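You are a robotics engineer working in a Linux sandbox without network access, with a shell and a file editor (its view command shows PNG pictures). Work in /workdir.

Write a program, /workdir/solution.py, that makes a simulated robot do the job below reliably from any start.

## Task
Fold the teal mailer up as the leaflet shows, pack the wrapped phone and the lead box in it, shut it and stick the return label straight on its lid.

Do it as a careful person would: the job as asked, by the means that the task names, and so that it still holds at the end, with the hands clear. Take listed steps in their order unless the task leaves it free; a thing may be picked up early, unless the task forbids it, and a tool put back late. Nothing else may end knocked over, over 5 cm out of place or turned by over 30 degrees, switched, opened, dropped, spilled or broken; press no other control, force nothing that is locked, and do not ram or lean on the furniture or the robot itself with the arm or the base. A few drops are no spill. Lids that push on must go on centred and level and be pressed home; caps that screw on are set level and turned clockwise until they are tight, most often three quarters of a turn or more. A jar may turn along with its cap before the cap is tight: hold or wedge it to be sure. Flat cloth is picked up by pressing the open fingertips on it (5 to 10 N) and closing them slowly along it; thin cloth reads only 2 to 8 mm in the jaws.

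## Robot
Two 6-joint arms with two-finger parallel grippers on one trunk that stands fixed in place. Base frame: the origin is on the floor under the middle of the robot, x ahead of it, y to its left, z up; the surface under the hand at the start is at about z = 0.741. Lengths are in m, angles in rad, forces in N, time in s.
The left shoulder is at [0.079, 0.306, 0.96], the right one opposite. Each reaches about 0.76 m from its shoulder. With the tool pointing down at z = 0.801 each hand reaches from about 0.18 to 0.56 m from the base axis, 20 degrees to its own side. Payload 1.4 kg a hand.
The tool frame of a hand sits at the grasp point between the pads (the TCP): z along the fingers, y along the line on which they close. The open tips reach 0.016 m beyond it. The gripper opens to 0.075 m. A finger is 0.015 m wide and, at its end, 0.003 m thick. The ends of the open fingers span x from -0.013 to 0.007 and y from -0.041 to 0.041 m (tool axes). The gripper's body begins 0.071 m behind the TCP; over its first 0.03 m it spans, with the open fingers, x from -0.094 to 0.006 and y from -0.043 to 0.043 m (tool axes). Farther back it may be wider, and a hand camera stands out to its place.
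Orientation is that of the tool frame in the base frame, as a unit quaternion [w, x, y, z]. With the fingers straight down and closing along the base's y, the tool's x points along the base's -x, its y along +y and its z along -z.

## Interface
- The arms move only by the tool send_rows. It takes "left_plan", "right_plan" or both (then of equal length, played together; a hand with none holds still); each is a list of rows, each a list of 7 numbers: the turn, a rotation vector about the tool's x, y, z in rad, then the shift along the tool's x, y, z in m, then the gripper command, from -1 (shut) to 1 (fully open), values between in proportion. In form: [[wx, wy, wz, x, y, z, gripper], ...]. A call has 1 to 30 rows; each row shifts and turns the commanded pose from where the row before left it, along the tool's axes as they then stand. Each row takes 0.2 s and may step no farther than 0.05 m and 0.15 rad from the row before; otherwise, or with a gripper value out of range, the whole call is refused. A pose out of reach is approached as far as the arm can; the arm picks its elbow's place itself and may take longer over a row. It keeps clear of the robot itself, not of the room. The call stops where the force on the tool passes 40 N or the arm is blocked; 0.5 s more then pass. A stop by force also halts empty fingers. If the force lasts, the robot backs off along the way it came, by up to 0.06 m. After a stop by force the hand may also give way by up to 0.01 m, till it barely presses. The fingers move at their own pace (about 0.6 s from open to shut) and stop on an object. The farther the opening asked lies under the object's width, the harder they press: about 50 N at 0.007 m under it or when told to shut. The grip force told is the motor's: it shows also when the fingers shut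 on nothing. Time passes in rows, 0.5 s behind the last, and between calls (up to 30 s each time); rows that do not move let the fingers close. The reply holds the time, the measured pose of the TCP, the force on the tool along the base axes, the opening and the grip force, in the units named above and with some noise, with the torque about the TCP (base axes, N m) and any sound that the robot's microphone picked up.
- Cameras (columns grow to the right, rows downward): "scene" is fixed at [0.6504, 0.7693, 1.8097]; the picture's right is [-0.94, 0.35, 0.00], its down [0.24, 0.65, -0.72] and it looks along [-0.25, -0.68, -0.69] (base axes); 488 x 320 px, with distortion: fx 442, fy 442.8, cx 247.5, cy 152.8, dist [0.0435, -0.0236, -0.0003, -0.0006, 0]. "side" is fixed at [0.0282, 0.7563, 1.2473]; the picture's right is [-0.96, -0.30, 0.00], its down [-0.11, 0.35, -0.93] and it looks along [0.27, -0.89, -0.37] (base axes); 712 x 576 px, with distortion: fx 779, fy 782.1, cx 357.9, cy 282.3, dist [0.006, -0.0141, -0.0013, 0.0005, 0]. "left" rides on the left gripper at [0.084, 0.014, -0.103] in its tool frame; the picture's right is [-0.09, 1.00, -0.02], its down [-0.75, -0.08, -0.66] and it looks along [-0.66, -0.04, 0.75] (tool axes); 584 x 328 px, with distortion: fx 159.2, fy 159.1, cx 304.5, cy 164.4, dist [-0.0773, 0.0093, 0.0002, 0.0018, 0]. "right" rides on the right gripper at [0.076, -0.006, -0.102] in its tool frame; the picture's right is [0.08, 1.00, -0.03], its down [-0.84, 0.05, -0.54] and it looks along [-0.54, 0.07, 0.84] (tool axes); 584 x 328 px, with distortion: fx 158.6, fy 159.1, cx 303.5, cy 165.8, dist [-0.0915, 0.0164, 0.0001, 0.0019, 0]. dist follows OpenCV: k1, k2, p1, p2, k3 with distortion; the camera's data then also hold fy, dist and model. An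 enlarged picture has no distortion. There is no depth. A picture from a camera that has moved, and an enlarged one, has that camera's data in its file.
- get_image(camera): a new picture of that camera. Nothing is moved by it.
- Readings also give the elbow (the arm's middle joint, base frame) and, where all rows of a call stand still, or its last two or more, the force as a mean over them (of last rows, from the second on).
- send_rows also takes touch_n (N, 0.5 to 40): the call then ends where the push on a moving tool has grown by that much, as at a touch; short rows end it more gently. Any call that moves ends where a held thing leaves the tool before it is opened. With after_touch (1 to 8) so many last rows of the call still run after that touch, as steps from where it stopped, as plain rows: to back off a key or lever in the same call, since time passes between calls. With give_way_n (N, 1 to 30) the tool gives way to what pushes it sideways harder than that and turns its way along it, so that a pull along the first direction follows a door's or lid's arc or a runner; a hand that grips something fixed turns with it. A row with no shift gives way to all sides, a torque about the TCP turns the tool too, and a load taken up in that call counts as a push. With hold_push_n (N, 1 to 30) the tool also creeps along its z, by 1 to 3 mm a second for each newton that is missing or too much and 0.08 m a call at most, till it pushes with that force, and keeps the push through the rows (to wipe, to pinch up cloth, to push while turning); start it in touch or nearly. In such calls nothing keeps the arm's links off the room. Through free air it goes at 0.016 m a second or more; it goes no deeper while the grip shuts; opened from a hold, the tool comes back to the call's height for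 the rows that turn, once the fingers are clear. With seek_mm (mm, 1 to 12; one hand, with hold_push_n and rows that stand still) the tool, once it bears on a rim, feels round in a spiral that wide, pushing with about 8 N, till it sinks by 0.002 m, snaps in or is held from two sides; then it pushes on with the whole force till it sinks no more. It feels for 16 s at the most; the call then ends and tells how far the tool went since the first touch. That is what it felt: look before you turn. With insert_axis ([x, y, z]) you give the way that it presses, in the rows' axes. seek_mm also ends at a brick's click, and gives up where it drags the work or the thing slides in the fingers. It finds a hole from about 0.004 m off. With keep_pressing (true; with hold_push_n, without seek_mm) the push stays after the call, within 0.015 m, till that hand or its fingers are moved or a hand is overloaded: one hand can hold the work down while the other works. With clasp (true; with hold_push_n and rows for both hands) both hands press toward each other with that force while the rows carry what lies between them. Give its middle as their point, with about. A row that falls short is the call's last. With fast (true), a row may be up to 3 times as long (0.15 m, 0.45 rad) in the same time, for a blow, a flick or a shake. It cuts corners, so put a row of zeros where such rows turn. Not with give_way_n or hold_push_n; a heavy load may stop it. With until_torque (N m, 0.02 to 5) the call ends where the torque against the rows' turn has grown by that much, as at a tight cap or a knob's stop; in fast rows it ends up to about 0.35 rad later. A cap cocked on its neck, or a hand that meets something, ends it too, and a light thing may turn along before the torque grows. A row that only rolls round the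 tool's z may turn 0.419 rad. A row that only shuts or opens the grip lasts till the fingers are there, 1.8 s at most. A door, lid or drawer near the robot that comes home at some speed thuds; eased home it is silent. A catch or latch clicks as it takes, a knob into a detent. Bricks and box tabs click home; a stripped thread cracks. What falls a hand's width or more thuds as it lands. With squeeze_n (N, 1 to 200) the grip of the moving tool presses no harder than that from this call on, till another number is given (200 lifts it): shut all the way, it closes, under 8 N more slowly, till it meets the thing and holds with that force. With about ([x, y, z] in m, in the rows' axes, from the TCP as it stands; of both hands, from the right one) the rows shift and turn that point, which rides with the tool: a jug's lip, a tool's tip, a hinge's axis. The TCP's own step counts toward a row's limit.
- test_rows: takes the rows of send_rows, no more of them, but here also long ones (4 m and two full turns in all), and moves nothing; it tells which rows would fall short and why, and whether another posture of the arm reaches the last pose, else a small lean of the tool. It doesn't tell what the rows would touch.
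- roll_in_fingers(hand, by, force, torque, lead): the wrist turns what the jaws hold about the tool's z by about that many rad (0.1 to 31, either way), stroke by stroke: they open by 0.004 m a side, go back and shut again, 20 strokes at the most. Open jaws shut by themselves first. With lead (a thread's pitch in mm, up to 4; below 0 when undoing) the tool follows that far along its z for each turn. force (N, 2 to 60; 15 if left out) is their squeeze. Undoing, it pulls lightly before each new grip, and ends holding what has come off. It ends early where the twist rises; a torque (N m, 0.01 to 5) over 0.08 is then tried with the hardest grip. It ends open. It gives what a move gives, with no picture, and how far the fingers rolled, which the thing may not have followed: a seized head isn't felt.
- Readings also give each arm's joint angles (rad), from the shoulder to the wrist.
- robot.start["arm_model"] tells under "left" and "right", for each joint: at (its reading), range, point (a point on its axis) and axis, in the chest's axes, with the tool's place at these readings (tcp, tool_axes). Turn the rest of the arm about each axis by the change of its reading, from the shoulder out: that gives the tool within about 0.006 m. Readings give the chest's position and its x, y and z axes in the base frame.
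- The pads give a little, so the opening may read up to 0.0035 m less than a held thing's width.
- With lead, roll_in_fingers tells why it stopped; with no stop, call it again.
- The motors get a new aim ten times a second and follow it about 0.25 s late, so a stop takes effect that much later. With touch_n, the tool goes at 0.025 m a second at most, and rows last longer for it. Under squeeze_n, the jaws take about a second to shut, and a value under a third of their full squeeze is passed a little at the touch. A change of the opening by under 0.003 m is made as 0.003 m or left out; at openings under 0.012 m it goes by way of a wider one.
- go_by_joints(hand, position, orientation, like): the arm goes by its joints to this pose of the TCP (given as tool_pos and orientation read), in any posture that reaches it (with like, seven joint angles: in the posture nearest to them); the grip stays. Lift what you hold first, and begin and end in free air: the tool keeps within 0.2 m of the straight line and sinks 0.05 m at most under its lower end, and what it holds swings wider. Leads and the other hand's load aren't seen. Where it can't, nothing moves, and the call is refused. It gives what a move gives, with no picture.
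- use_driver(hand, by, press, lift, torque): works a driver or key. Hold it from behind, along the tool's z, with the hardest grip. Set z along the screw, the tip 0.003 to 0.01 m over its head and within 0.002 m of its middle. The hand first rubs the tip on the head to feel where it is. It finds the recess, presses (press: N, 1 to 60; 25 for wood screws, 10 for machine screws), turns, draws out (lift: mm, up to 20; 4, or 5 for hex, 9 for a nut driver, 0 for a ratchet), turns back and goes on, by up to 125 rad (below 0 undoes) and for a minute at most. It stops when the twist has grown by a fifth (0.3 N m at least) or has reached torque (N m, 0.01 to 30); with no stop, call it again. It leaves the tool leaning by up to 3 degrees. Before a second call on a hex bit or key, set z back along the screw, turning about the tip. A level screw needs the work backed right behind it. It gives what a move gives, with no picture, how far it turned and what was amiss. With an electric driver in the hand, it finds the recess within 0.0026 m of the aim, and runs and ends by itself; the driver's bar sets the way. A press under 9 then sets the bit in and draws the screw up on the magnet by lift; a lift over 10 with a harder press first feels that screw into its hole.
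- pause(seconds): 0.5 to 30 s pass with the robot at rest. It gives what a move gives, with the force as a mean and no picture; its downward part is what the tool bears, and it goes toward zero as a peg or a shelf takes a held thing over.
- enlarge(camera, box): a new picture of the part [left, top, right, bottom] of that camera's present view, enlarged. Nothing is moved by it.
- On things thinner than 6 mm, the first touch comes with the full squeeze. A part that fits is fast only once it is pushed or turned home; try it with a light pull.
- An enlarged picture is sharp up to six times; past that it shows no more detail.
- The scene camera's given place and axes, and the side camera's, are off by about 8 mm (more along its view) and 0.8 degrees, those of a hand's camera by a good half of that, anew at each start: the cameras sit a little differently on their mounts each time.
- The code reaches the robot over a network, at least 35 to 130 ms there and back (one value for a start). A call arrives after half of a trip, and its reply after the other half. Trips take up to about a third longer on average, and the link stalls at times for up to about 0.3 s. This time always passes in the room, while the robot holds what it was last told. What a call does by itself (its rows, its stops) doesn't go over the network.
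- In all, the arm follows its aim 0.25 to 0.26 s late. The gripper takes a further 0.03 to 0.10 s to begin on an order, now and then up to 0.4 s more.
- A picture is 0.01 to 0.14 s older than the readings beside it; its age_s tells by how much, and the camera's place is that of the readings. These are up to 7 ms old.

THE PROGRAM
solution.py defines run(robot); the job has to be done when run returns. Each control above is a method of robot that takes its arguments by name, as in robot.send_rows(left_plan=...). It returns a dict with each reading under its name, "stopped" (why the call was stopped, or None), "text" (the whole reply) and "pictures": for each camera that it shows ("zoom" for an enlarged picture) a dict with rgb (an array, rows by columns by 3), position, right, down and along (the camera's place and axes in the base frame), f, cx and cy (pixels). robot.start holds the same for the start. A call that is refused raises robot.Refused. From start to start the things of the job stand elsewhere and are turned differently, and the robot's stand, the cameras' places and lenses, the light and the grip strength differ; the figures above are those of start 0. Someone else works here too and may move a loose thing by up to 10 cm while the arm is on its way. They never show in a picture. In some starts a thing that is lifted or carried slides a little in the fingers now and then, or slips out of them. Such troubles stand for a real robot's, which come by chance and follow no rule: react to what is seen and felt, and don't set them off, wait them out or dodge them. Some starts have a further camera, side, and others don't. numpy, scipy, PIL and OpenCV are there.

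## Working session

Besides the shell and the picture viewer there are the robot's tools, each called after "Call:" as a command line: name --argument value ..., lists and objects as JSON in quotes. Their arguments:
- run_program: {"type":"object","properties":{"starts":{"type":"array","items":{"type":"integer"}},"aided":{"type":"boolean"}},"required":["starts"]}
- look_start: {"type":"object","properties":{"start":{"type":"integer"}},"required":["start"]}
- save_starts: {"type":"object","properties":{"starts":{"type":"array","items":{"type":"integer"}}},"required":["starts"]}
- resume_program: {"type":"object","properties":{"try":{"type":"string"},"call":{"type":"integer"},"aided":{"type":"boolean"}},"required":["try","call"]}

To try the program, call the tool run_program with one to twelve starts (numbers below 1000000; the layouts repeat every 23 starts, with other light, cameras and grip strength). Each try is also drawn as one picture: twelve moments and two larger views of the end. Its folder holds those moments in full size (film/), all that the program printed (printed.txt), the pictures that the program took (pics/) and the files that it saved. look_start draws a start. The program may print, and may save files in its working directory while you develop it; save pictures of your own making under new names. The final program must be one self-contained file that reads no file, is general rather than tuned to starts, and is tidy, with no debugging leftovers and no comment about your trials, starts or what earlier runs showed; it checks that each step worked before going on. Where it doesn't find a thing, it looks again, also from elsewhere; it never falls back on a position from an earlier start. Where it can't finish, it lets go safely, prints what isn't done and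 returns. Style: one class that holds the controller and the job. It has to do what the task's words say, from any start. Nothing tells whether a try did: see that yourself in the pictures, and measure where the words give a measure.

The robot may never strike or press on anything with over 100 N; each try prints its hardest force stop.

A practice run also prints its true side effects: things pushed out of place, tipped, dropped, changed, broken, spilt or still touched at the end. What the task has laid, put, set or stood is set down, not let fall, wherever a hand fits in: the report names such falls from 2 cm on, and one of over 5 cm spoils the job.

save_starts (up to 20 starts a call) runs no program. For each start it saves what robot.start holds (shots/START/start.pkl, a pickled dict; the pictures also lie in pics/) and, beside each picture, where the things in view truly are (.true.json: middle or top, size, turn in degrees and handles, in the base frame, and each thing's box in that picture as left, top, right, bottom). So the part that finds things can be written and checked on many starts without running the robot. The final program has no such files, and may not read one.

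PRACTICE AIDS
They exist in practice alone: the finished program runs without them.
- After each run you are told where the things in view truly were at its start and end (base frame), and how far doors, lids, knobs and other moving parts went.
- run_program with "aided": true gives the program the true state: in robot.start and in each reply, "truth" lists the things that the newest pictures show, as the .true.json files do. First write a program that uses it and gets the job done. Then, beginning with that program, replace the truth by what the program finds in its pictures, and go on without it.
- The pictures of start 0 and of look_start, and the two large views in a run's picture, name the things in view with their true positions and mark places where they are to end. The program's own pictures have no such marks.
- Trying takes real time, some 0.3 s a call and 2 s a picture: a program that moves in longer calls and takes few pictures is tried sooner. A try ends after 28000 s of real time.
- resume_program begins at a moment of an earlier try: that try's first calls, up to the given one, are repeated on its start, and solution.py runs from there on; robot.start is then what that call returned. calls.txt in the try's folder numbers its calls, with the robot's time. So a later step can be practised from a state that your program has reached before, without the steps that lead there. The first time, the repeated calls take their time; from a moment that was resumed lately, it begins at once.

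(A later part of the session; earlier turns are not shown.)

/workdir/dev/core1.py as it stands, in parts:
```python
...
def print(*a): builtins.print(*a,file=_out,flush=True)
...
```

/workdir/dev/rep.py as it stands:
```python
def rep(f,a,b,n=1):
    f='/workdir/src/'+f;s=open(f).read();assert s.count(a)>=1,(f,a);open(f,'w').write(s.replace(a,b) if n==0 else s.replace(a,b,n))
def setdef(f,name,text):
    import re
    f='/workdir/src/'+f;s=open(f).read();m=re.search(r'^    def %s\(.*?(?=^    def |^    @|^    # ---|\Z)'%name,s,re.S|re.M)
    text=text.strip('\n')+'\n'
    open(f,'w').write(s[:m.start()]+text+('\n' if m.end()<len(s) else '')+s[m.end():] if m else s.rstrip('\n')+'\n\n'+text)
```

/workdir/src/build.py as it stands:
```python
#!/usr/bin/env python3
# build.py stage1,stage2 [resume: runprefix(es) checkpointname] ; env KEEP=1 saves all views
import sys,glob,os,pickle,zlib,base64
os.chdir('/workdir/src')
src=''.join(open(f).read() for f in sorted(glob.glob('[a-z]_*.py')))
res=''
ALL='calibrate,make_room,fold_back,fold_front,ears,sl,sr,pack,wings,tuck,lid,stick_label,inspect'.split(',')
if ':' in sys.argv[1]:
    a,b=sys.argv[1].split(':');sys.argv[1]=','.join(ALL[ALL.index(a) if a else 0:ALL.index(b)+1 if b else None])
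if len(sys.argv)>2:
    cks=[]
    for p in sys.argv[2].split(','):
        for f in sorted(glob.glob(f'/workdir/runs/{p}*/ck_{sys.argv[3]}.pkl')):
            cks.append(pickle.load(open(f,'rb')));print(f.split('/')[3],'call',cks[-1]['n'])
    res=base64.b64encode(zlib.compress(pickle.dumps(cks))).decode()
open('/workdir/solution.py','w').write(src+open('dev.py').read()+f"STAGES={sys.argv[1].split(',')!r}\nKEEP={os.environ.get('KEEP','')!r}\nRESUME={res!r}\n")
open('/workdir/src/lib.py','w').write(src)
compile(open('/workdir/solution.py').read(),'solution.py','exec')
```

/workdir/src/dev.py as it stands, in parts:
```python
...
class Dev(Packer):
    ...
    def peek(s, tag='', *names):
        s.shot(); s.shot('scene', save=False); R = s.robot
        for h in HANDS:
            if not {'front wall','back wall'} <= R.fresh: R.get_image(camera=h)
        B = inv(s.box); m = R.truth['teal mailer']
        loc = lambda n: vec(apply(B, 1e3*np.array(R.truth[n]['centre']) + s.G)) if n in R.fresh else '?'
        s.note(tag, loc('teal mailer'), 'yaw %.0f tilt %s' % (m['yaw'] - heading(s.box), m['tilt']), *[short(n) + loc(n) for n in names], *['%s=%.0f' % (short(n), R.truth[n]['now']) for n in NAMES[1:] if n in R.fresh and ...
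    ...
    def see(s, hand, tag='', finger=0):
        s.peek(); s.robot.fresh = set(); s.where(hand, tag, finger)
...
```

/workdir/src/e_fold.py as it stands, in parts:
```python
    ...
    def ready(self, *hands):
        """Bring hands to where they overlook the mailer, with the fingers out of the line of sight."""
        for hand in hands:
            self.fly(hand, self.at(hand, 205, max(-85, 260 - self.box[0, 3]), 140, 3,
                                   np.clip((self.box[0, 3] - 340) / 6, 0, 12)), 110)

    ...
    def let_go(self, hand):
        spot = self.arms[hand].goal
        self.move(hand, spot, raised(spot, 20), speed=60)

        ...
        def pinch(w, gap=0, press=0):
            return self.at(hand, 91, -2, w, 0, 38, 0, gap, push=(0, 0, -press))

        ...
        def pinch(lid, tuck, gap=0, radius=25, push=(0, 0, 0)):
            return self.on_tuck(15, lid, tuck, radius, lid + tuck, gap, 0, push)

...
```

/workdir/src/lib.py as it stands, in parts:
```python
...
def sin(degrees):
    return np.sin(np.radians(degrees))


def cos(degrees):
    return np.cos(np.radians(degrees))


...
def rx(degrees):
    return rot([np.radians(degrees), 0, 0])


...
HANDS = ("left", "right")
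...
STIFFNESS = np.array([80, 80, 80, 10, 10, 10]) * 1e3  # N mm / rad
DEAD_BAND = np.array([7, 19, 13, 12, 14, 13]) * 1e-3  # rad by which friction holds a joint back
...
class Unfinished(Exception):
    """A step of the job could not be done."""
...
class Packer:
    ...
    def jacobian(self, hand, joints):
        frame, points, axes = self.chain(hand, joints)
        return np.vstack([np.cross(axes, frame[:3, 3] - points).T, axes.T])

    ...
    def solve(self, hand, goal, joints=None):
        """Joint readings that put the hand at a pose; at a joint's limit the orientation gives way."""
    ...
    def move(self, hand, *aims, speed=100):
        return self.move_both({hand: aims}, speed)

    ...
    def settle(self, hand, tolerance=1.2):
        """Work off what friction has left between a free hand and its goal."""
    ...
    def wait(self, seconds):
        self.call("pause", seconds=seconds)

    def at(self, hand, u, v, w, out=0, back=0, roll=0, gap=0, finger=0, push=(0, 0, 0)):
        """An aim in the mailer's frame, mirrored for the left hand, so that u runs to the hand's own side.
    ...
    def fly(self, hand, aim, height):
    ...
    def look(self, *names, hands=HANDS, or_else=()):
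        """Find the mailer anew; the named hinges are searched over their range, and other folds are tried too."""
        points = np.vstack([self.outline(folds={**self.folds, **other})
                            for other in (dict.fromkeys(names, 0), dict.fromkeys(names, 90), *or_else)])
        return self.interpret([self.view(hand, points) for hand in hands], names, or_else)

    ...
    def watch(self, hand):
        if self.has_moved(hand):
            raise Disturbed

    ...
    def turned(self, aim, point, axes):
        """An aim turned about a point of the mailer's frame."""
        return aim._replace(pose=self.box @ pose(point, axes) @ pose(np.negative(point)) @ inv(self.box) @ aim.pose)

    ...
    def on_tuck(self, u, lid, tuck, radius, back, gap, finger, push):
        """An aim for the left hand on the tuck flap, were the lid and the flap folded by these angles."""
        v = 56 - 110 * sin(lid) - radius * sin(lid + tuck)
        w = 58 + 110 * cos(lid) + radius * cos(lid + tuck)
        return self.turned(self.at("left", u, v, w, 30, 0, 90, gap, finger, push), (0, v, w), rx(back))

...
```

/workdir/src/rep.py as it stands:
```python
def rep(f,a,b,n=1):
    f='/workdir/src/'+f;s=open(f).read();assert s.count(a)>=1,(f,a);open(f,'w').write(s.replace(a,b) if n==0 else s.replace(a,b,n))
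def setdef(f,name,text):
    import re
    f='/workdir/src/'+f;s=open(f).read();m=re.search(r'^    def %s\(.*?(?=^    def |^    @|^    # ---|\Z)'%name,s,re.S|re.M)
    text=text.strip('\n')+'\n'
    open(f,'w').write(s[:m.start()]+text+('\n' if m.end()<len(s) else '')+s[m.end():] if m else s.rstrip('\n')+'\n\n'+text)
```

View /workdir/view/a.png

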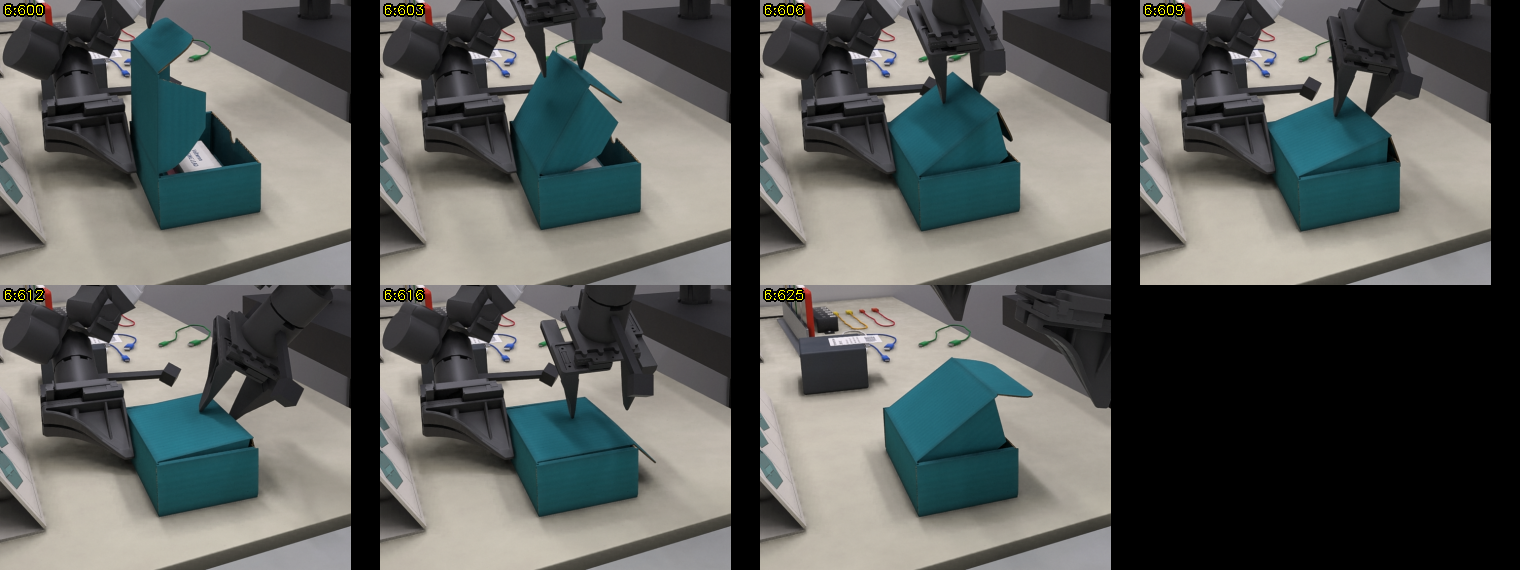

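```bash
cd /workdir; dev/T <<'E'
j=job('098_start6','tuck')
B=j.box[:3,:3]
for out in (30,15):
  for lid in (16,32,54,69):
    tuck=119;back=lid-33
    a=j.on_tuck(-22,lid,tuck,37,back,40,-1,(0,0,0))
    if out!=30:
        v = 56 - 110 * sin(lid) - 37 * sin(lid + tuck);w = 58 + 110 * cos(lid) + 37 * cos(lid + tuck)
        a=j.turned(j.at("left", -22, v, w, out, 0, 90, 40, -1), (0, v, w), rx(back))
    q=j.solve('left',a.pose);J=j.jacobian('left',q)[:3]
    C=B.T@(J/STIFFNESS)@J.T@B
    print(out,lid,q.round(2),C[1:,1:].ravel(),'dead',(B.T@(J*DEAD_BAND))[1:].round(1).tolist())
L=np.loadtxt('/workdir/runs/098_start6/lag.txt')
np.set_printoptions(precision=0)
for r in L[10:32]:
    if r[0]<0: print('%.1f'%r[1],1e3*(r[8:14]-r[2:8]),r[14:20])
E
```

```text
30 16 [ 0.3  1.1  0.7  1.5  1.  -1.1] [ 7.  -0.2 -0.2  3.7] dead [[-1.6, -1.6, -2.7, -2.8, 0.8, -0.5], [0.0, -8.5, -2.8, 0.4, -1.0, 0.2]]
30 32 [ 0.4  0.7  1.3  1.   1.1 -1.1] [8.  1.4 1.4 3.5] dead [[-1.6, -1.8, -3.7, -2.8, 1.1, -0.6], [0.0, -8.2, -3.4, -0.2, -0.7, 0.0]]
30 54 [ 0.5  0.4  2.   0.2  1.3 -1.1] [7.7 4.1 4.1 4.7] dead [[-1.6, -2.3, -4.3, -2.5, 1.3, -0.5], [0.0, -8.0, -4.1, -1.3, -0.2, -0.2]]
30 69 [ 0.6  0.4  2.3 -0.3  1.4 -1.1] [6.4 5.  5.  6. ] dead [[-1.6, -2.6, -4.4, -2.1, 1.3, -0.5], [0.0, -8.0, -4.1, -1.9, 0.1, -0.3]]
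15 16 [ 0.4  1.   0.6  1.5  1.2 -1.1] [7.5 0.1 0.1 3.3] dead [[-1.6, -1.5, -2.6, -2.8, 1.1, -0.6], [0.0, -8.6, -2.9, 0.3, -0.4, 0.1]]
15 32 [ 0.5  0.8  1.1  1.2  1.3 -1.1] [7.8 0.9 0.9 3.1] dead [[-1.6, -1.7, -3.2, -2.8, 1.2, -0.6], [0.0, -8.3, -3.1, 0.1, -0.1, 0.0]]
15 54 [ 0.6  0.5  1.8  0.5  1.5 -1. ] [7.1 3.6 3.6 4. ] dead [[-1.6, -2.1, -3.9, -2.5, 1.3, -0.5], [0.0, -8.0, -3.9, -0.9, 0.4, -0.2]]
15 69 [ 0.7  0.4  2.1 -0.1  1.7 -1. ] [5.7 4.4 4.4 5.1] dead [[-1.6, -2.3, -4.0, -2.0, 1.1, -0.5], [0.0, -7.9, -3.9, -1.5, 0.7, -0.3]]
2.0 [ 3.  5.  5. 31. -8.  8.] [ 1.  1.  1. -1. -1.  1.]
2.0 [  8.  12.  14.  50. -12.  13.] [ 1. -1.  1. -1.  1.  1.]
2.0 [  5.  15.   8.  57. -20.  13.] [ 1. -1.  1. -1.  1.  1.]
2.0 [  4.   1.  10.  60. -24.   6.] [ 1.  1.  1. -1.  1. -1.]
2.0 [-1. 13. -0. -4.  9. -6.] [ 1. -1.  1. -1.  1.  1.]
6.0 [  2. -14.  -5.  20.  18.   4.] [ 1.  1.  1. -1.  1.  1.]
0.0 [ 1. 10. -6.  1. 15.  4.] [ 1. -1. -1.  1.  1.  1.]
0.0 [ -3.  10. -15.   7.  15.  -1.] [-0. -1. -1.  1.  1. -0.]
0.0 [-0.  2. -3.  8.  5. -2.] [-1. -1.  1.  1.  1.  1.]
0.0 [ 0.  3. -5.  4.  5.  0.] [-1. -1. -1.  1.  1.  1.]
0.0 [ 2.  4.  5. 19. -1.  5.] [ 1.  1.  1. -1.  1.  1.]
2.0 [  5.  13.   6.  47. -13.   7.] [-1.  1. -1.  1. -1.  1.]
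2.0 [  7.  10.  18.  47. -17.   8.] [-1.  1. -1.  1. -1. -1.]
2.0 [  4.  11.  15.  49. -21.   3.] [ 1. -1.  1. -1.  1. -1.]
2.0 [  5.   3.  14.  55. -20.   6.] [ 1.  1.  1. -1.  1. -1.]
```

```bash
cd /workdir/src; python3 - <<'E'
from rep import *
setdef('e_fold.py','shut_lid','''
    def shut_lid(self):
        """Pinch the tuck flap toward the lid, swing both down, let the flap go inside the front wall and press it home.

        The right fingers lie behind the back wall meanwhile, so that the mailer cannot slide out of the pinch.
        """
        hand = "left"

        def wedge(lid, tuck, inward, onward=0, radius=37, spare=0):
            back = max(-3, lid - 33)
            gap = (radius * sin(tuck) + 1.5) / cos(back - lid) + spare
            return self.on_tuck(-22, lid, tuck, radius, back, gap, -1, rx(lid + 19) @ (0, -onward, -inward))

        def press(w, back, gap, force):
            return self.turned(self.at(hand, -22, -15, w, 30, 0, 90, gap, 1, (0, 0, -force)), (0, -15, w), rx(back))

        behind = [self.at("right", *point) for point in ((175, 50, 90, 45), (150, 80, 40, 58), (20, 76, 22, 60))]
        lid, tuck = self.folds["lid"] + self.folds["back wall"] - 90, self.folds["tuck flap"]
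        self.fly(hand, wedge(lid, tuck - 25, 0, 0, 42, 25), 220)
        self.settle(hand)
        self.watch("right")
        self.move("right", *behind)
        self.move("right", self.at("right", 20, 65, 22, 60), speed=30)
        self.see("right", 'stop')
        self.move(hand, wedge(lid, tuck, 1, 0, 42, 12), wedge(3, 80, 3, 0, 41, 5), wedge(5, 100, 3, 0, 39, 2), speed=30)
        self.see(hand, 't100', -1)
        self.move(hand, wedge(7, 119, 2.5), wedge(14, 119, 1, 1.2), speed=30)
        self.see(hand, 'l14', -1)
        self.move(hand, *[wedge(lid, 119, 0.8, 1.4) for lid in (23, 32)], speed=30)
        self.see(hand, 'l32', -1)
        self.move(hand, *[wedge(lid, 119, 0.8, 1.4) for lid in (42, 54)], speed=30)
        self.see(hand, 'l54', -1)
        self.move(hand, *[wedge(lid, 119, 0.8, 1.4) for lid in (63, 72)], speed=30)
        self.see(hand, 'l72', -1)
        self.move(hand, press(79, 22, 42, 2), press(77, 0, 48, 2), press(76, 0, 70, 2), speed=30)
        self.move(hand, press(60, 0, 70, 2), press(58, 0, 70, 6), speed=20)
        self.see(hand, 'press', 1)
        self.move("right", *behind[::-1])
        self.let_go(hand)
        self.ready(*HANDS)
        self.wait(3)
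        self.folds.update({"lid": 91, "tuck flap": 88})
        self.peek('free')
        self.look("lid", or_else=[{"lid": lid, "tuck flap": tuck} for lid, tuck in product((35, 55), (45, 75))])
        if self.folds["lid"] < 70:
            self.look("lid", "tuck flap")
            raise Unfinished('lid')
''')
E
./build.py tuck:lid 096_start6,096_start18 wings
```

```text
096_start6 call 569
096_start18 call 622
```

Call:
resume_program --try "096_start6" --call 569 --aided true

```text
start 6: the program ran to its end; ended at 983 s after 61 calls; force stops 0; side effects: none; picture: runs/099_start6/film.png
truly, at the start (base frame, m): teal mailer middle [0.282, -0.002, 0.741], turned -67.0 degrees; wrapped phone middle [0.457, 0.21, 0.749], turned -155.0 degrees; teal mailer inside top [0.285, -0.001, 0.742], turned -67.0 degrees; lead box middle [0.293, 0.234, 0.75], turned -77.0 degrees; return label middle [0.497, -0.329, 0.815], turned -93.0 degrees; teal mailer right wall top middle [0.34, -0.142, 0.741], turned to -0.0 degrees (shut 90.0, open 0.0); teal mailer right outer wall middle [0.328, -0.113, 0.741], turned to -0.0 degrees (shut 90.0, open 0.0); teal mailer right inner wall middle [0.352, -0.17, 0.741], turned to -0.0 degrees (shut 90.0, open 0.0); teal mailer right front ear middle [0.249, -0.139, 0.741], turned to -0.0 degrees (shut 90.0, open 0.0); teal mailer left back ear middle [0.315, 0.134, 0.741], turned to 0.0 degrees (shut 90.0, open 0.0); teal mailer right back ear middle [0.402, -0.074, 0.741], turned to -0.0 degrees (shut 90.0, open 0.0); teal mailer left wall top middle [0.223, 0.137, 0.741], turned to 0.0 degrees (shut 90.0, open 0.0); teal mailer left outer wall middle [0.235, 0.108, 0.741], turned to 0.0 degrees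 (shut 90.0, open 0.0); teal mailer left inner wall middle [0.211, 0.166, 0.741], turned to 0.0 degrees (shut 90.0, open 0.0); teal mailer left lid wing middle [0.398, 0.16, 0.741], turned to -0.0 degrees (shut 90.0, open 0.0); teal mailer front wall middle [0.204, -0.035, 0.741], turned to 0.0 degrees (shut 90.0, open 0.0)
truly, at the end (base frame, m): teal mailer middle [0.429, 0.092, 0.74], turned -96.0 degrees; wrapped phone middle [0.431, 0.099, 0.75], turned -95.0 degrees; lead box middle [0.429, 0.094, 0.769], turned 85.0 degrees; return label middle [0.497, -0.329, 0.815], turned -93.0 degrees; teal mailer right wall top middle [0.42, 0.004, 0.799], turned to 88.4 degrees (shut 90.0, open 0.0); teal mailer left wall top middle [0.438, 0.18, 0.799], turned to 89.8 degrees (shut 90.0, open 0.0); teal mailer right front ear middle [0.389, 0.007, 0.768], turned to 89.5 degrees (shut 90.0, open 0.0); teal mailer right lid wing middle [0.418, 0.01, 0.78], turned to 90.3 degrees (shut 90.0, open 0.0); teal mailer right outer wall middle [0.42, 0.001, 0.77], turned to 89.6 degrees (shut 90.0, open 0.0); teal mailer left lid wing middle [0.434, 0.175, 0.78], turned to 89.4 degrees (shut 90.0, open 0.0); teal mailer right inner wall middle [0.42, 0.006, 0.77], turned to 91.7 degrees (shut 90.0, open 0.0); teal mailer left outer wall middle [0.438, 0.183, 0.77], turned to 89.6 degrees (shut 90.0, open 0.0); teal mailer tuck flap middle [0.375, 0.097, 0.778], turned to 93.4 degrees (shut 90.0, open 0.0); teal mailer lid middle [0.429, 0.092, 0.801], turned to 86.0 degrees (shut 90.0, open 0.0); teal mailer front wall middle [0.373, 0.098, 0.769], turned to 89.3 degrees (shut 90.0, open 0.0); teal mailer back wall middle [0.484, 0.086, 0.77], turned to 91.1 degrees (shut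 90.0, open 0.0)
truly, parts that move: teal mailer right wall top turns from 90 (shut) to 0 (open) degrees: -0 at the start, -0 to 88.4 on the way, 88.4 at the end; teal mailer right outer wall turns from 90 (shut) to 0 (open) degrees: -0 at the start, -0 to 89.6 on the way, 89.6 at the end; teal mailer right inner wall turns from 90 (shut) to 0 (open) degrees: -0 at the start, -0 to 91.8 on the way, 91.7 at the end; teal mailer right front ear turns from 90 (shut) to 0 (open) degrees: -0 at the start, -0 to 89.5 on the way, 89.5 at the end; teal mailer left back ear turns from 90 (shut) to 0 (open) degrees: 0 at the start, 0 to 89.5 on the way, 89.5 at the end; teal mailer right back ear turns from 90 (shut) to 0 (open) degrees: -0 at the start, -0 to 89.5 on the way, 89.5 at the end; teal mailer left wall top turns from 90 (shut) to 0 (open) degrees: 0 at the start, 0 to 89.9 on the way, 89.8 at the end; teal mailer left outer wall turns from 90 (shut) to 0 (open) degrees: 0 at the start, 0 to 89.6 on the way, 89.6 at the end
```

```bash
cd /workdir; dev/L 22 4 380
```

```text
# 099_start6
[579 t917 c1] 100 l (12.4,59.2,163.5) miss (-3,2,-1) rot 4 F (-0,-1,11) gap 1.4
[585 t927 c2] look 582 0.68 [445.  89.] -90.6 err [1. 0.] 0.4 tilt 0 fw=88(89) bw=90 l=3 tf=54(54)
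[586 t929 c2] == checkpoint tuck call 586
[593 t938 c2] look 300 0.70 [445.  89.] -90.4 err [0. 1.] 0.6 tilt 0 fw=88(89) bw=90(90)
[593 t938 c2] watch 0
[597 t945 c2]  (-1,-4,-1) yaw -1 tilt 0 fw=89 bw=90
[597 t945 c2] stop r (21.7,63.9,13.8) miss (2,-1,-8) rot 1 F (-2,5,-3) gap 0.0
[600 t948 c2]  (-1,-4,-1) yaw -1 tilt 0 fw=89 bw=90 tf=116
[600 t948 c2] t100 l (-22.5,11.6,152.6) miss (-0,2,-5) rot 0 F (-1,4,3) gap 41.0
[603 t950 c2]  (-1,-4,-1) yaw -1 tilt 0 fw=89 bw=91 l=10 tf=131
[603 t950 c2] l14 l (-21.8,4.4,135.8) miss (0,2,-4) rot 0 F (-0,5,2) gap 35.3
[606 t953 c2]  (0,-12,-1) yaw -1 tilt 0 fw=89 bw=91 l=21 tf=136
[606 t953 c2] l32 l (-22.0,-17.3,117.4) miss (0,2,-1) rot 1 F (-1,3,2) gap 39.2
[609 t955 c2]  (0,-12,-1) yaw -1 tilt 0 fw=89 bw=91 l=44 tf=138
[609 t955 c2] l54 l (-21.7,-35.0,86.7) miss (0,2,1) rot 1 F (-1,2,2) gap 39.2
[612 t957 c2]  (0,-12,-1) yaw -1 tilt 0 fw=89 bw=91 l=65 tf=140
[612 t957 c2] l72 l (-20.9,-37.9,58.2) miss (1,3,2) rot 1 F (0,1,3) gap 39.2
[616 t963 c2]  (-2,-19,-1) yaw -5 tilt 0 fw=89 bw=91 l=91 tf=89
[616 t963 c2] press l (-20.0,-9.3,60.4) miss (2,6,2) rot 2 F (2,-1,9) gap 69.5
[627 t980 c2] free (-2,-19,-1) yaw -5 tilt 0 fw=89
[629 t980 c4] look 527 0.62 [427.  93.] -95.7 err [1. 2.] 0.3 tilt 0 fw=88(89) bw=90(91) l=92(86)
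[630 t983 c4] == checkpoint lid call 630
```

```bash
cd /workdir/src; python3 - <<'E'
from rep import *
setdef('e_fold.py','shut_lid','''
    def shut_lid(self):
        """Pinch the tuck flap toward the lid, swing both down, let the flap go inside the front wall and press it home.

        The right fingers lie behind the back wall meanwhile, so that the mailer cannot slide out of the pinch.
        """
        hand = "left"

        def wedge(lid, tuck, radius=39, spare=0, force=1.8):
            back = max(-5, lid - 33)
            gap = (radius * sin(tuck) + 1.5) / cos(back - lid) + spare
            return self.on_tuck(-22, lid, tuck, radius, back, gap, -1, (0, 0.25 * force, -force))

        def press(w, back, gap, force):
            return self.turned(self.at(hand, -22, -15, w, 30, 0, 90, gap, 1, (0, 0, -force)), (0, -15, w), rx(back))

        behind = [self.at("right", *point) for point in ((175, 50, 90, 45), (150, 82, 40, 58), (20, 78, 26, 60))]
        lid, tuck = self.folds["lid"] + self.folds["back wall"] - 90, self.folds["tuck flap"]
        self.fly(hand, wedge(lid, tuck - 25, 42, 25, 0), 220)
        self.settle(hand)
        self.watch("right")
        self.move("right", *behind)
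        self.move("right", self.at("right", 20, 68, 26, 60), speed=30)
        self.see("right", 'stop')
        self.move(hand, wedge(lid, tuck, 42, 12, 1), wedge(3, 80, 41, 5), wedge(5, 100, 40, 2), wedge(8, 115), speed=30)
        self.see(hand, 'l8', -1)
        self.move(hand, *[wedge(lid, 115) for lid in (16, 24, 32)], speed=30)
        self.see(hand, 'l32', -1)
        self.move(hand, *[wedge(lid, 115) for lid in (42, 54)], speed=30)
        self.see(hand, 'l54', -1)
        self.move(hand, *[wedge(lid, 115) for lid in (62, 70)], speed=30)
        self.see(hand, 'l70', -1)
        self.move(hand, press(79, 22, 44, 2), press(77, 0, 48, 2), press(76, 0, 70, 2), speed=30)
        self.move(hand, press(60, 0, 70, 2), press(58, 0, 70, 6), speed=20)
        self.see(hand, 'press', 1)
        self.move("right", *behind[::-1])
        self.let_go(hand)
        self.ready(*HANDS)
        self.wait(3)
        self.folds.update({"lid": 91, "tuck flap": 88})
        self.peek('free')
        self.look("lid", or_else=[{"lid": lid, "tuck flap": tuck} for lid, tuck in product((35, 55), (45, 75))])
        if self.folds["lid"] < 70:
            self.look("lid", "tuck flap")
            raise Unfinished('lid')
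''')
E
./build.py tuck:lid 096_start6,096_start18 wings
```

```text
096_start6 call 569
096_start18 call 622
```

Call:
resume_program --try "096_start6" --call 569 --aided true

```text
start 6: the program ran to its end; ended at 983 s after 57 calls; force stops 0; side effects: mailer lid is still touched; mailer flap is still touched; picture: runs/100_start6/film.png
truly, at the start (base frame, m): teal mailer middle [0.282, -0.002, 0.741], turned -67.0 degrees; wrapped phone middle [0.457, 0.21, 0.749], turned -155.0 degrees; teal mailer inside top [0.285, -0.001, 0.742], turned -67.0 degrees; lead box middle [0.293, 0.234, 0.75], turned -77.0 degrees; return label middle [0.497, -0.329, 0.815], turned -93.0 degrees; teal mailer right wall top middle [0.34, -0.142, 0.741], turned to -0.0 degrees (shut 90.0, open 0.0); teal mailer right outer wall middle [0.328, -0.113, 0.741], turned to -0.0 degrees (shut 90.0, open 0.0); teal mailer right inner wall middle [0.352, -0.17, 0.741], turned to -0.0 degrees (shut 90.0, open 0.0); teal mailer right front ear middle [0.249, -0.139, 0.741], turned to -0.0 degrees (shut 90.0, open 0.0); teal mailer left back ear middle [0.315, 0.134, 0.741], turned to 0.0 degrees (shut 90.0, open 0.0); teal mailer right back ear middle [0.402, -0.074, 0.741], turned to -0.0 degrees (shut 90.0, open 0.0); teal mailer left wall top middle [0.223, 0.137, 0.741], turned to 0.0 degrees (shut 90.0, open 0.0); teal mailer left outer wall middle [0.235, 0.108, 0.741], turned to 0.0 degrees (shut 90.0, open 0.0); teal mailer left inner wall middle [0.211, 0.166, 0.741], turned to 0.0 degrees (shut 90.0, open 0.0); teal mailer left lid wing middle [0.398, 0.16, 0.741], turned to -0.0 degrees (shut 90.0, open 0.0); teal mailer front wall middle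 [0.204, -0.035, 0.741], turned to 0.0 degrees (shut 90.0, open 0.0)
truly, at the end (base frame, m): teal mailer middle [0.305, 0.261, 0.768], turned 1.0 degrees; wrapped phone middle [0.3, 0.268, 0.78], turned -1.0 degrees; teal mailer inside top [0.305, 0.265, 0.77], turned 1.0 degrees; lead box middle [0.309, 0.272, 0.798], turned 179.0 degrees; return label middle [0.497, -0.329, 0.815], turned -93.0 degrees; teal mailer lid middle [0.334, 0.318, 0.882], turned to -10.1 degrees (shut 90.0, open 0.0); teal mailer tuck flap middle [0.349, 0.297, 0.938], turned to 87.9 degrees (shut 90.0, open 0.0); teal mailer right lid wing middle [0.415, 0.297, 0.865], turned to 90.1 degrees (shut 90.0, open 0.0); teal mailer back wall middle [0.313, 0.314, 0.802], turned to 89.1 degrees (shut 90.0, open 0.0); teal mailer left lid wing middle [0.255, 0.295, 0.907], turned to 89.3 degrees (shut 90.0, open 0.0); teal mailer right wall top middle [0.405, 0.256, 0.802], turned to 88.3 degrees (shut 90.0, open 0.0); teal mailer right inner wall middle [0.396, 0.259, 0.775], turned to 91.7 degrees (shut 90.0, open 0.0); teal mailer right outer wall middle [0.4, 0.259, 0.774], turned to 89.6 degrees (shut 90.0, open 0.0); teal mailer left wall top middle [0.234, 0.254, 0.847], turned to 89.8 degrees (shut 90.0, open 0.0); teal mailer right front ear middle [0.397, 0.228, 0.77], turned to 89.5 degrees (shut 90.0, open 0.0); teal mailer front wall middle [0.312, 0.202, 0.791], turned to 89.5 degrees (shut 90.0, open 0.0)
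truly, parts that move: teal mailer right wall top turns from 90 (shut) to 0 (open) degrees: -0 at the start, -0 to 88.4 on the way, 88.3 at the end; teal mailer right outer wall turns from 90 (shut) to 0 (open) degrees: -0 at the start, -0 to 89.6 on the way, 89.6 at the end; teal mailer right inner wall turns from 90 (shut) to 0 (open) degrees: -0 at the start, -0 to 91.8 on the way, 91.7 at the end; teal mailer right front ear turns from 90 (shut) to 0 (open) degrees: -0 at the start, -0 to 89.5 on the way, 89.5 at the end; teal mailer left back ear turns from 90 (shut) to 0 (open) degrees: 0 at the start, 0 to 89.5 on the way, 89.5 at the end; teal mailer right back ear turns from 90 (shut) to 0 (open) degrees: -0 at the start, -0 to 89.5 on the way, 89.5 at the end; teal mailer left wall top turns from 90 (shut) to 0 (open) degrees: 0 at the start, 0 to 89.9 on the way, 89.8 at the end; teal mailer left outer wall turns from 90 (shut) to 0 (open) degrees: 0 at the start, 0 to 89.6 on the way, 89.6 at the end
```

Call:
resume_program --try "096_start18" --call 622 --aided true

```text
start 18: the program ran to its end; ended at 1077 s after 60 calls; force stops 0; side effects: mailer lid is still touched; mailer flap is still touched; picture: runs/101_start18/film.png
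truly, at the start (base frame, m): teal mailer middle [0.338, -0.105, 0.734], turned -84.0 degrees; wrapped phone middle [0.634, 0.13, 0.741], turned 22.0 degrees; teal mailer inside top [0.342, -0.104, 0.735], turned -84.0 degrees; lead box middle [0.483, 0.156, 0.743], turned -136.0 degrees; return label middle [0.488, -0.373, 0.808], turned -86.0 degrees; teal mailer right outer wall middle [0.351, -0.224, 0.734], turned to -0.0 degrees (shut 90.0, open 0.0); teal mailer right wall top middle [0.354, -0.255, 0.734], turned to 0.0 degrees (shut 90.0, open 0.0); teal mailer right front ear middle [0.267, -0.226, 0.734], turned to -0.0 degrees (shut 90.0, open 0.0); teal mailer right inner wall middle [0.358, -0.286, 0.734], turned to 0.0 degrees (shut 90.0, open 0.0); teal mailer right back ear middle [0.433, -0.208, 0.734], turned to 0.0 degrees (shut 90.0, open 0.0); teal mailer front wall middle [0.254, -0.114, 0.734], turned to 0.0 degrees (shut 90.0, open 0.0); teal mailer back wall middle [0.422, -0.095, 0.734], turned to -0.0 degrees (shut 90.0, open 0.0); teal mailer right lid wing middle [0.519, -0.189, 0.734], turned to 0.0 degrees (shut 90.0, open 0.0); teal mailer lid middle [0.506, -0.086, 0.734], turned to -0.0 degrees (shut 90.0, open 0.0); label feeder middle [0.526, -0.37, 0.77], turned -86.0 degrees; teal mailer left outer wall middle [0.324, 0.015, 0.734], turned to -0.0 degrees (shut 90.0, open 0.0)
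truly, at the end (base frame, m): teal mailer middle [0.273, 0.227, 0.76], turned 8.0 degrees; wrapped phone middle [0.281, 0.24, 0.769], turned 18.0 degrees; teal mailer inside top [0.273, 0.231, 0.762], turned 8.0 degrees; lead box middle [0.278, 0.244, 0.79], turned -162.0 degrees; return label middle [0.488, -0.373, 0.808], turned -86.0 degrees; teal mailer lid middle [0.292, 0.286, 0.876], turned to -10.3 degrees (shut 90.0, open 0.0); teal mailer tuck flap middle [0.308, 0.266, 0.929], turned to 93.1 degrees (shut 90.0, open 0.0); teal mailer right lid wing middle [0.373, 0.276, 0.861], turned to 95.5 degrees (shut 90.0, open 0.0); teal mailer left lid wing middle [0.217, 0.253, 0.898], turned to 91.5 degrees (shut 90.0, open 0.0); teal mailer back wall middle [0.274, 0.281, 0.794], turned to 89.1 degrees (shut 90.0, open 0.0); teal mailer right wall top middle [0.373, 0.235, 0.796], turned to 88.7 degrees (shut 90.0, open 0.0); teal mailer right back ear middle [0.362, 0.269, 0.77], turned to 89.5 degrees (shut 90.0, open 0.0); teal mailer right inner wall middle [0.363, 0.237, 0.769], turned to 91.2 degrees (shut 90.0, open 0.0); teal mailer right outer wall middle [0.368, 0.238, 0.768], turned to 89.6 degrees (shut 90.0, open 0.0); teal mailer left wall top middle [0.202, 0.21, 0.837], turned to 87.7 degrees (shut 90.0, open 0.0); teal mailer front wall middle [0.287, 0.17, 0.782], turned to 89.5 degrees (shut 90.0, open 0.0)
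truly, parts that move: teal mailer right outer wall turns from 90 (shut) to 0 (open) degrees: -0 at the start, -0 to 90.4 on the way, 89.6 at the end; teal mailer right wall top turns from 90 (shut) to 0 (open) degrees: 0 at the start, 0 to 101.5 on the way, 88.7 at the end; teal mailer right front ear turns from 90 (shut) to 0 (open) degrees: -0 at the start, -20.4 to 149.5 on the way, 89.5 at the end; teal mailer right inner wall turns from 90 (shut) to 0 (open) degrees: 0 at the start, 0 to 107.9 on the way, 91.2 at the end; teal mailer right back ear turns from 90 (shut) to 0 (open) degrees: 0 at the start, -7.9 to 148.4 on the way, 89.5 at the end; teal mailer front wall turns from 90 (shut) to 0 (open) degrees: 0 at the start, 0 to 146.7 on the way, 89.5 at the end; teal mailer back wall turns from 90 (shut) to 0 (open) degrees: -0 at the start, -0 to 150.3 on the way, 89.1 at the end; teal mailer right lid wing turns from 90 (shut) to 0 (open) degrees: 0 at the start, -4 to 166.5 on the way, 95.5 at the end
```

```bash
cd /workdir; dev/S 100_start6 tuck lid; dev/S 101_start18 tuck lid
```

```text
# 100_start6
[593] look 299 0.69 [445.  88.] -90.4 fw=88(89) bw=90(90)
[593] watch 1
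[597]  (1,-1,-1) yaw -0 fw=89 bw=90
[597] stop r (21.7,66.1,16.8) miss (2,-2,-9) F (-1,5,-2) gap 0.0 
[600]  (1,-1,-1) yaw -0 fw=89 bw=91 tf=123
[600] l8 l (-23.1,7.6,143.4) miss (-1,-0,-2) F (-0,3,2) gap 37.8 
[603]  (1,-20,-1) yaw 1 fw=89 bw=91 tf=133
[603] l32 l (-23.1,-15.0,117.0) miss (-1,8,-1) F (-0,2,1) gap 42.5 
[606]  (1,-20,-1) yaw 1 fw=89 bw=91 l=23 tf=128
[606] l54 l (-23.9,-26.5,92.5) miss (-2,13,9) F (-1,3,2) gap 42.5 
[609]  (1,-20,-1) yaw 1 fw=89 bw=91 l=42 tf=131
[609] l70 l (-23.6,-32.3,67.0) miss (-2,10,11) F (1,1,5) gap 42.5 
[613]  (2,-17,19) yaw 1 tilt 21 fw=89 bw=88 l=46 tf=80
[613] press l (-23.5,37.9,93.1) miss (-2,53,27) rot 13 F (3,1,12) gap 70.9 
[623] free (-171,-145,27) yaw 92 tilt 16 fw=90 bw=89 l=-10
[625] look 65 0.12 [594. -84.] -73.9 err [ 292. -344.] -74.9 tilt 16 fw=88(90) bw=90(89) l=92(-10)
# 101_start18
[648] look 330 0.76 [431.  79.] -81.8 fw=88 bw=90(89)
[648] watch 0
[652]  (1,-0,0) yaw -0 fw=89 bw=89
[652] stop r (21.7,67.1,18.7) miss (2,-1,-7) F (0,0,-1) gap 0.0 
[655]  (1,-0,0) yaw -0 fw=89 bw=91 l=7 tf=128
[655] l8 l (-21.3,6.4,139.5) miss (1,-2,-6) F (-1,2,1) gap 37.4 
[658]  (2,-30,0) yaw 1 fw=89 bw=91 tf=130
[658] l32 l (-22.6,-20.7,112.6) miss (-0,3,-6) F (-1,3,0) gap 45.0 
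[661]  (2,-30,0) yaw 1 fw=89 bw=91 l=20 tf=127
[661] l54 l (-23.6,-33.1,87.0) miss (-1,6,3) F (-1,4,1) gap 42.5 
[664]  (2,-30,0) yaw 1 fw=89 bw=91 l=38 tf=128
[664] l70 l (-24.2,-36.8,66.1) miss (-2,6,10) F (2,-2,8) gap 42.5 
[668]  (2,-22,27) yaw 1 tilt 29 fw=90 bw=88 l=48 tf=87
[668] press l (-25.2,38.2,89.3) miss (-5,54,24) rot 13 F (3,3,13) gap 70.2 
[677] free (-173,-136,26) yaw 90 tilt 15 fw=90 bw=89 l=-10
[679] look 17 0.08 [295. 203.] -115.3 err [ 23. -27.] -123.3 tilt 15 fw=88(90) bw=90(89) l=59(-10)
[681] look 27 0.12 [286. 246.] -131.2 err [15. 16.] -139.2 tilt 15 fw=88(90) bw=90(89) l=43(-10) tf=19(93)
[681] FAILED Unfinished('lid') [('lid', 1834), ('insist', 1761), ('shut_lid', 1614)]
```

```bash
cd /workdir/src; python3 - <<'E'
from rep import *
rep('e_fold.py','''        def wedge(lid, tuck, radius=39, spare=0, force=1.8):
            back = max(-5, lid - 33)
''','''        def wedge(lid, tuck=108, radius=37, spare=0, inward=0.8, onward=1.2):
            back = max(-5, lid - 25)
''')
rep('e_fold.py','''(0, 0.25 * force, -force))''','''rx(lid + 19) @ (0, -onward, -inward))''')
rep('e_fold.py','''wedge(lid, tuck - 25, 42, 25, 0)''','''wedge(lid, tuck - 25, 42, 25, 0, 0)''')
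rep('e_fold.py','''wedge(lid, tuck, 42, 12, 1), wedge(3, 80, 41, 5), wedge(5, 100, 40, 2), wedge(8, 115), speed=30)
        self.see(hand, 'l8', -1)
        self.move(hand, *[wedge(lid, 115) for lid in (16, 24, 32)], speed=30)''','''wedge(lid, tuck, 42, 12, 1, 0), wedge(8, 80, 41, 8, 2, 0), wedge(17, 95, 39, 6, 2, 0),
                  wedge(20, inward=2, onward=0), speed=30)
        self.see(hand, 'l20', -1)
        self.move(hand, *map(wedge, (25, 32)), speed=30)''')
rep('e_fold.py','''*[wedge(lid, 115) for lid in (42, 54)]''','''*map(wedge, (42, 54))''')
rep('e_fold.py','''*[wedge(lid, 115) for lid in (62, 70)]''','''*map(wedge, (63, 72))''')
rep('e_fold.py','''press(79, 22, 44, 2), press(77, 0, 48, 2)''','''press(79, 28, 42, 2), press(77, 0, 48, 2)''')
E
./build.py tuck:lid 096_start6,096_start18 wings
```

```text
096_start6 call 569
096_start18 call 622
```

Call:
resume_program --try "096_start6" --call 569 --aided true

```text
start 6: the program ran to its end; ended at 984 s after 60 calls; force stops 0; side effects: none; picture: runs/102_start6/film.png
truly, at the start (base frame, m): teal mailer middle [0.282, -0.002, 0.741], turned -67.0 degrees; wrapped phone middle [0.457, 0.21, 0.749], turned -155.0 degrees; teal mailer inside top [0.285, -0.001, 0.742], turned -67.0 degrees; lead box middle [0.293, 0.234, 0.75], turned -77.0 degrees; return label middle [0.497, -0.329, 0.815], turned -93.0 degrees; teal mailer right wall top middle [0.34, -0.142, 0.741], turned to -0.0 degrees (shut 90.0, open 0.0); teal mailer right outer wall middle [0.328, -0.113, 0.741], turned to -0.0 degrees (shut 90.0, open 0.0); teal mailer right inner wall middle [0.352, -0.17, 0.741], turned to -0.0 degrees (shut 90.0, open 0.0); teal mailer right front ear middle [0.249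, -0.139, 0.741], turned to -0.0 degrees (shut 90.0, open 0.0); teal mailer left back ear middle [0.315, 0.134, 0.741], turned to 0.0 degrees (shut 90.0, open 0.0); teal mailer right back ear middle [0.402, -0.074, 0.741], turned to -0.0 degrees (shut 90.0, open 0.0); teal mailer left wall top middle [0.223, 0.137, 0.741], turned to 0.0 degrees (shut 90.0, open 0.0); teal mailer left outer wall middle [0.235, 0.108, 0.741], turned to 0.0 degrees (shut 90.0, open 0.0); teal mailer left inner wall middle [0.211, 0.166, 0.741], turned to 0.0 degrees (shut 90.0, open 0.0); teal mailer left lid wing middle [0.398, 0.16, 0.741], turned to -0.0 degrees (shut 90.0, open 0.0); teal mailer front wall middle [0.204, -0.035, 0.741], turned to 0.0 degrees (shut 90.0, open 0.0)
truly, at the end (base frame, m): teal mailer middle [0.462, 0.091, 0.74], turned -92.0 degrees; wrapped phone middle [0.459, 0.098, 0.75], turned -92.0 degrees; lead box middle [0.457, 0.094, 0.769], turned 88.0 degrees; return label middle [0.497, -0.329, 0.815], turned -93.0 degrees; teal mailer left lid wing middle [0.461, 0.174, 0.812], turned to 89.4 degrees (shut 90.0, open 0.0); teal mailer right lid wing middle [0.454, 0.009, 0.812], turned to 90.3 degrees (shut 90.0, open 0.0); teal mailer left wall top middle [0.466, 0.18, 0.799], turned to 89.8 degrees (shut 90.0, open 0.0); teal mailer right wall top middle [0.458, 0.002, 0.799], turned to 88.4 degrees (shut 90.0, open 0.0); teal mailer right front ear middle [0.427, 0.004, 0.768], turned to 89.5 degrees (shut 90.0, open 0.0); teal mailer left outer wall middle [0.466, 0.182, 0.77], turned to 89.6 degrees (shut 90.0, open 0.0); teal mailer right outer wall middle [0.458, 0.0, 0.77], turned to 89.6 degrees (shut 90.0, open 0.0); teal mailer left inner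 wall middle [0.466, 0.177, 0.77], turned to 90.2 degrees (shut 90.0, open 0.0); teal mailer right inner wall middle [0.459, 0.005, 0.77], turned to 91.7 degrees (shut 90.0, open 0.0); teal mailer tuck flap middle [0.4, 0.094, 0.855], turned to 42.4 degrees (shut 90.0, open 0.0); teal mailer lid middle [0.471, 0.091, 0.829], turned to 55.1 degrees (shut 90.0, open 0.0); teal mailer front wall middle [0.407, 0.093, 0.769], turned to 90.8 degrees (shut 90.0, open 0.0)
truly, parts that move: teal mailer right wall top turns from 90 (shut) to 0 (open) degrees: -0 at the start, -0 to 88.4 on the way, 88.4 at the end; teal mailer right outer wall turns from 90 (shut) to 0 (open) degrees: -0 at the start, -0 to 89.6 on the way, 89.6 at the end; teal mailer right inner wall turns from 90 (shut) to 0 (open) degrees: -0 at the start, -0 to 91.8 on the way, 91.7 at the end; teal mailer right front ear turns from 90 (shut) to 0 (open) degrees: -0 at the start, -0 to 89.5 on the way, 89.5 at the end; teal mailer left back ear turns from 90 (shut) to 0 (open) degrees: 0 at the start, 0 to 89.5 on the way, 89.5 at the end; teal mailer right back ear turns from 90 (shut) to 0 (open) degrees: -0 at the start, -0 to -0 on the way, -0 at the end; teal mailer left wall top turns from 90 (shut) to 0 (open) degrees: 0 at the start, 0 to 89.9 on the way, 89.8 at the end; teal mailer left outer wall turns from 90 (shut) to 0 (open) degrees: 0 at the start, 0 to 89.6 on the way, 89.6 at the end
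```

Call:
resume_program --try "096_start18" --call 622 --aided true

```text
start 18: the program ran to its end; ended at 1075 s after 58 calls; force stops 0; side effects: none; picture: runs/103_start18/film.png
truly, at the start (base frame, m): teal mailer middle [0.338, -0.105, 0.734], turned -84.0 degrees; wrapped phone middle [0.634, 0.13, 0.741], turned 22.0 degrees; teal mailer inside top [0.342, -0.104, 0.735], turned -84.0 degrees; lead box middle [0.483, 0.156, 0.743], turned -136.0 degrees; return label middle [0.488, -0.373, 0.808], turned -86.0 degrees; teal mailer right outer wall middle [0.351, -0.224, 0.734], turned to -0.0 degrees (shut 90.0, open 0.0); teal mailer right wall top middle [0.354, -0.255, 0.734], turned to 0.0 degrees (shut 90.0, open 0.0); teal mailer right front ear middle [0.267, -0.226, 0.734], turned to -0.0 degrees (shut 90.0, open 0.0); teal mailer right inner wall middle [0.358, -0.286, 0.734], turned to 0.0 degrees (shut 90.0, open 0.0); teal mailer right back ear middle [0.433, -0.208, 0.734], turned to 0.0 degrees (shut 90.0, open 0.0); teal mailer front wall middle [0.254, -0.114, 0.734], turned to 0.0 degrees (shut 90.0, open 0.0); teal mailer back wall middle [0.422, -0.095, 0.734], turned to -0.0 degrees (shut 90.0, open 0.0); teal mailer right lid wing middle [0.519, -0.189, 0.734], turned to 0.0 degrees (shut 90.0, open 0.0); teal mailer lid middle [0.506, -0.086, 0.734], turned to -0.0 degrees (shut 90.0, open 0.0); label feeder middle [0.526, -0.37, 0.77], turned -86.0 degrees; teal mailer left outer wall middle [0.324, 0.015, 0.734], turned to -0.0 degrees (shut 90.0, open 0.0)
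truly, at the end (base frame, m): teal mailer middle [0.433, 0.073, 0.734], turned -83.0 degrees; wrapped phone middle [0.434, 0.073, 0.743], turned -90.0 degrees; lead box middle [0.427, 0.076, 0.762], turned 98.0 degrees; return label middle [0.488, -0.373, 0.808], turned -86.0 degrees; teal mailer right wall top middle [0.444, -0.015, 0.792], turned to 88.8 degrees (shut 90.0, open 0.0); teal mailer right front ear middle [0.412, -0.018, 0.761], turned to 89.5 degrees (shut 90.0, open 0.0); teal mailer left wall top middle [0.422, 0.162, 0.792], turned to 87.7 degrees (shut 90.0, open 0.0); teal mailer left front ear middle [0.391, 0.158, 0.761], turned to 89.5 degrees (shut 90.0, open 0.0); teal mailer right outer wall middle [0.444, -0.017, 0.763], turned to 89.6 degrees (shut 90.0, open 0.0); teal mailer right inner wall middle [0.443, -0.012, 0.763], turned to 91.2 degrees (shut 90.0, open 0.0); teal mailer right lid wing middle [0.442, -0.006, 0.768], turned to 96.6 degrees (shut 90.0, open 0.0); teal mailer left outer wall middle [0.422, 0.164, 0.763], turned to 89.6 degrees (shut 90.0, open 0.0); teal mailer left lid wing middle [0.422, 0.155, 0.768], turned to 91.5 degrees (shut 90.0, open 0.0); teal mailer left inner wall middle [0.422, 0.159, 0.763], turned to 92.3 degrees (shut 90.0, open 0.0); teal mailer right back ear middle [0.475, -0.011, 0.761], turned to 89.5 degrees (shut 90.0, open 0.0); teal mailer front wall middle [0.377, 0.067, 0.762], turned to 89.3 degrees (shut 90.0, open 0.0)
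truly, parts that move: teal mailer right outer wall turns from 90 (shut) to 0 (open) degrees: -0 at the start, -0 to 89.6 on the way, 89.6 at the end; teal mailer right wall top turns from 90 (shut) to 0 (open) degrees: 0 at the start, 0 to 88.8 on the way, 88.8 at the end; teal mailer right front ear turns from 90 (shut) to 0 (open) degrees: -0 at the start, -0 to 89.5 on the way, 89.5 at the end; teal mailer right inner wall turns from 90 (shut) to 0 (open) degrees: 0 at the start, 0 to 91.3 on the way, 91.2 at the end; teal mailer right back ear turns from 90 (shut) to 0 (open) degrees: 0 at the start, 0 to 89.5 on the way, 89.5 at the end; teal mailer front wall turns from 90 (shut) to 0 (open) degrees: 0 at the start, 0 to 89.7 on the way, 89.3 at the end; teal mailer back wall turns from 90 (shut) to 0 (open) degrees: -0 at the start, -0 to 91.3 on the way, 90.7 at the end; teal mailer right lid wing turns from 90 (shut) to 0 (open) degrees: 0 at the start, 0 to 96.7 on the way, 96.6 at the end
```

```bash
cd /workdir; dev/S 102_start6 tuck lid; dev/S 103_start18 tuck lid
```

```text
# 102_start6
[593] look 316 0.73 [454.  88.] -90.1 fw=88(89) bw=90(91)
[593] watch 1
[597]  (0,-0,-1) yaw 0 fw=89 bw=91
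[597] stop r (21.5,65.6,16.3) miss (2,-2,-10) F (-2,6,-3) gap 0.0 
[600]  (0,1,-1) yaw 0 fw=89 bw=91 l=40 tf=78
[600] l20 l (-29.7,-20.1,140.5) miss (-8,-9,1) F (-3,1,3) gap 40.7 
[603]  (-1,1,-1) yaw 0 fw=89 bw=91 l=55 tf=70
[603] l32 l (-27.0,-41.0,118.0) miss (-5,-15,-6) F (-2,3,1) gap 40.3 
[606]  (-1,2,-1) yaw -1 fw=89 bw=91 l=75 tf=65
[606] l54 l (-25.1,-56.9,79.9) miss (-4,-12,-8) F (-1,1,0) gap 40.3 
[609]  (-3,6,-1) yaw -2 fw=91 bw=91 l=86 tf=71
[609] l70 l (-17.2,-62.3,40.7) miss (4,-13,-15) F (0,-1,3) gap 40.3 
[613]  (-3,6,-1) yaw -2 fw=91 bw=91 l=88 tf=43
[613] press l (-18.5,-15.9,63.6) miss (3,-0,5) F (2,-2,12) gap 69.1 
[624] free (-3,6,-1) yaw -2 fw=91 l=55 tf=42
[626] look 379 0.56 [461.  90.] -92.5 fw=88(91) bw=90 l=57(55)
[628] look 457 0.68 [461.  91.] -92.6 fw=88(91) bw=90 l=57(55) tf=44(42)
[628] FAILED Unfinished('lid') [('lid', 1835), ('insist', 1762), ('shut_lid', 1615)]
# 103_start18
[646] look 328 0.76 [431.  80.] -81.9 err [0. 2.] 1.1 fw=88 bw=90(90)
[646] watch 1
[650]  (3,-2,0) yaw -1 fw=89 bw=90
[650] stop r (21.4,67.1,20.2) miss (1,-1,-6) F (-1,2,-2) gap 0.0 
[653]  (6,5,0) yaw -0 fw=89 bw=91 l=18 tf=115
[653] l20 l (-22.4,-6.4,140.3) miss (-0,4,2) F (0,1,3) gap 38.9 
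[656]  (6,5,0) yaw -0 fw=89 bw=91 l=37 tf=112
[656] l32 l (-21.8,-29.8,118.9) miss (0,-5,-4) F (-2,3,3) gap 38.9 
[659]  (5,5,0) yaw -0 fw=89 bw=91 l=59 tf=110
[659] l54 l (-22.6,-46.9,84.3) miss (-1,-3,-3) F (-2,2,-0) gap 39.2 
[662]  (6,5,0) yaw -0 fw=90 bw=91 l=70 tf=113
[662] l70 l (-23.6,-47.5,58.7) miss (-1,0,3) F (0,-0,5) gap 38.9 
[666]  (4,-1,0) yaw -1 fw=89 bw=91 l=92 tf=88
[666] press l (-18.2,-15.9,58.9) miss (3,-1,0) F (2,-2,11) gap 70.2 
[677] free (5,-1,0) yaw -1 fw=89
[679] look 420 0.49 [432.  79.] -82.4 fw=88(89) bw=90 l=92(92)
```

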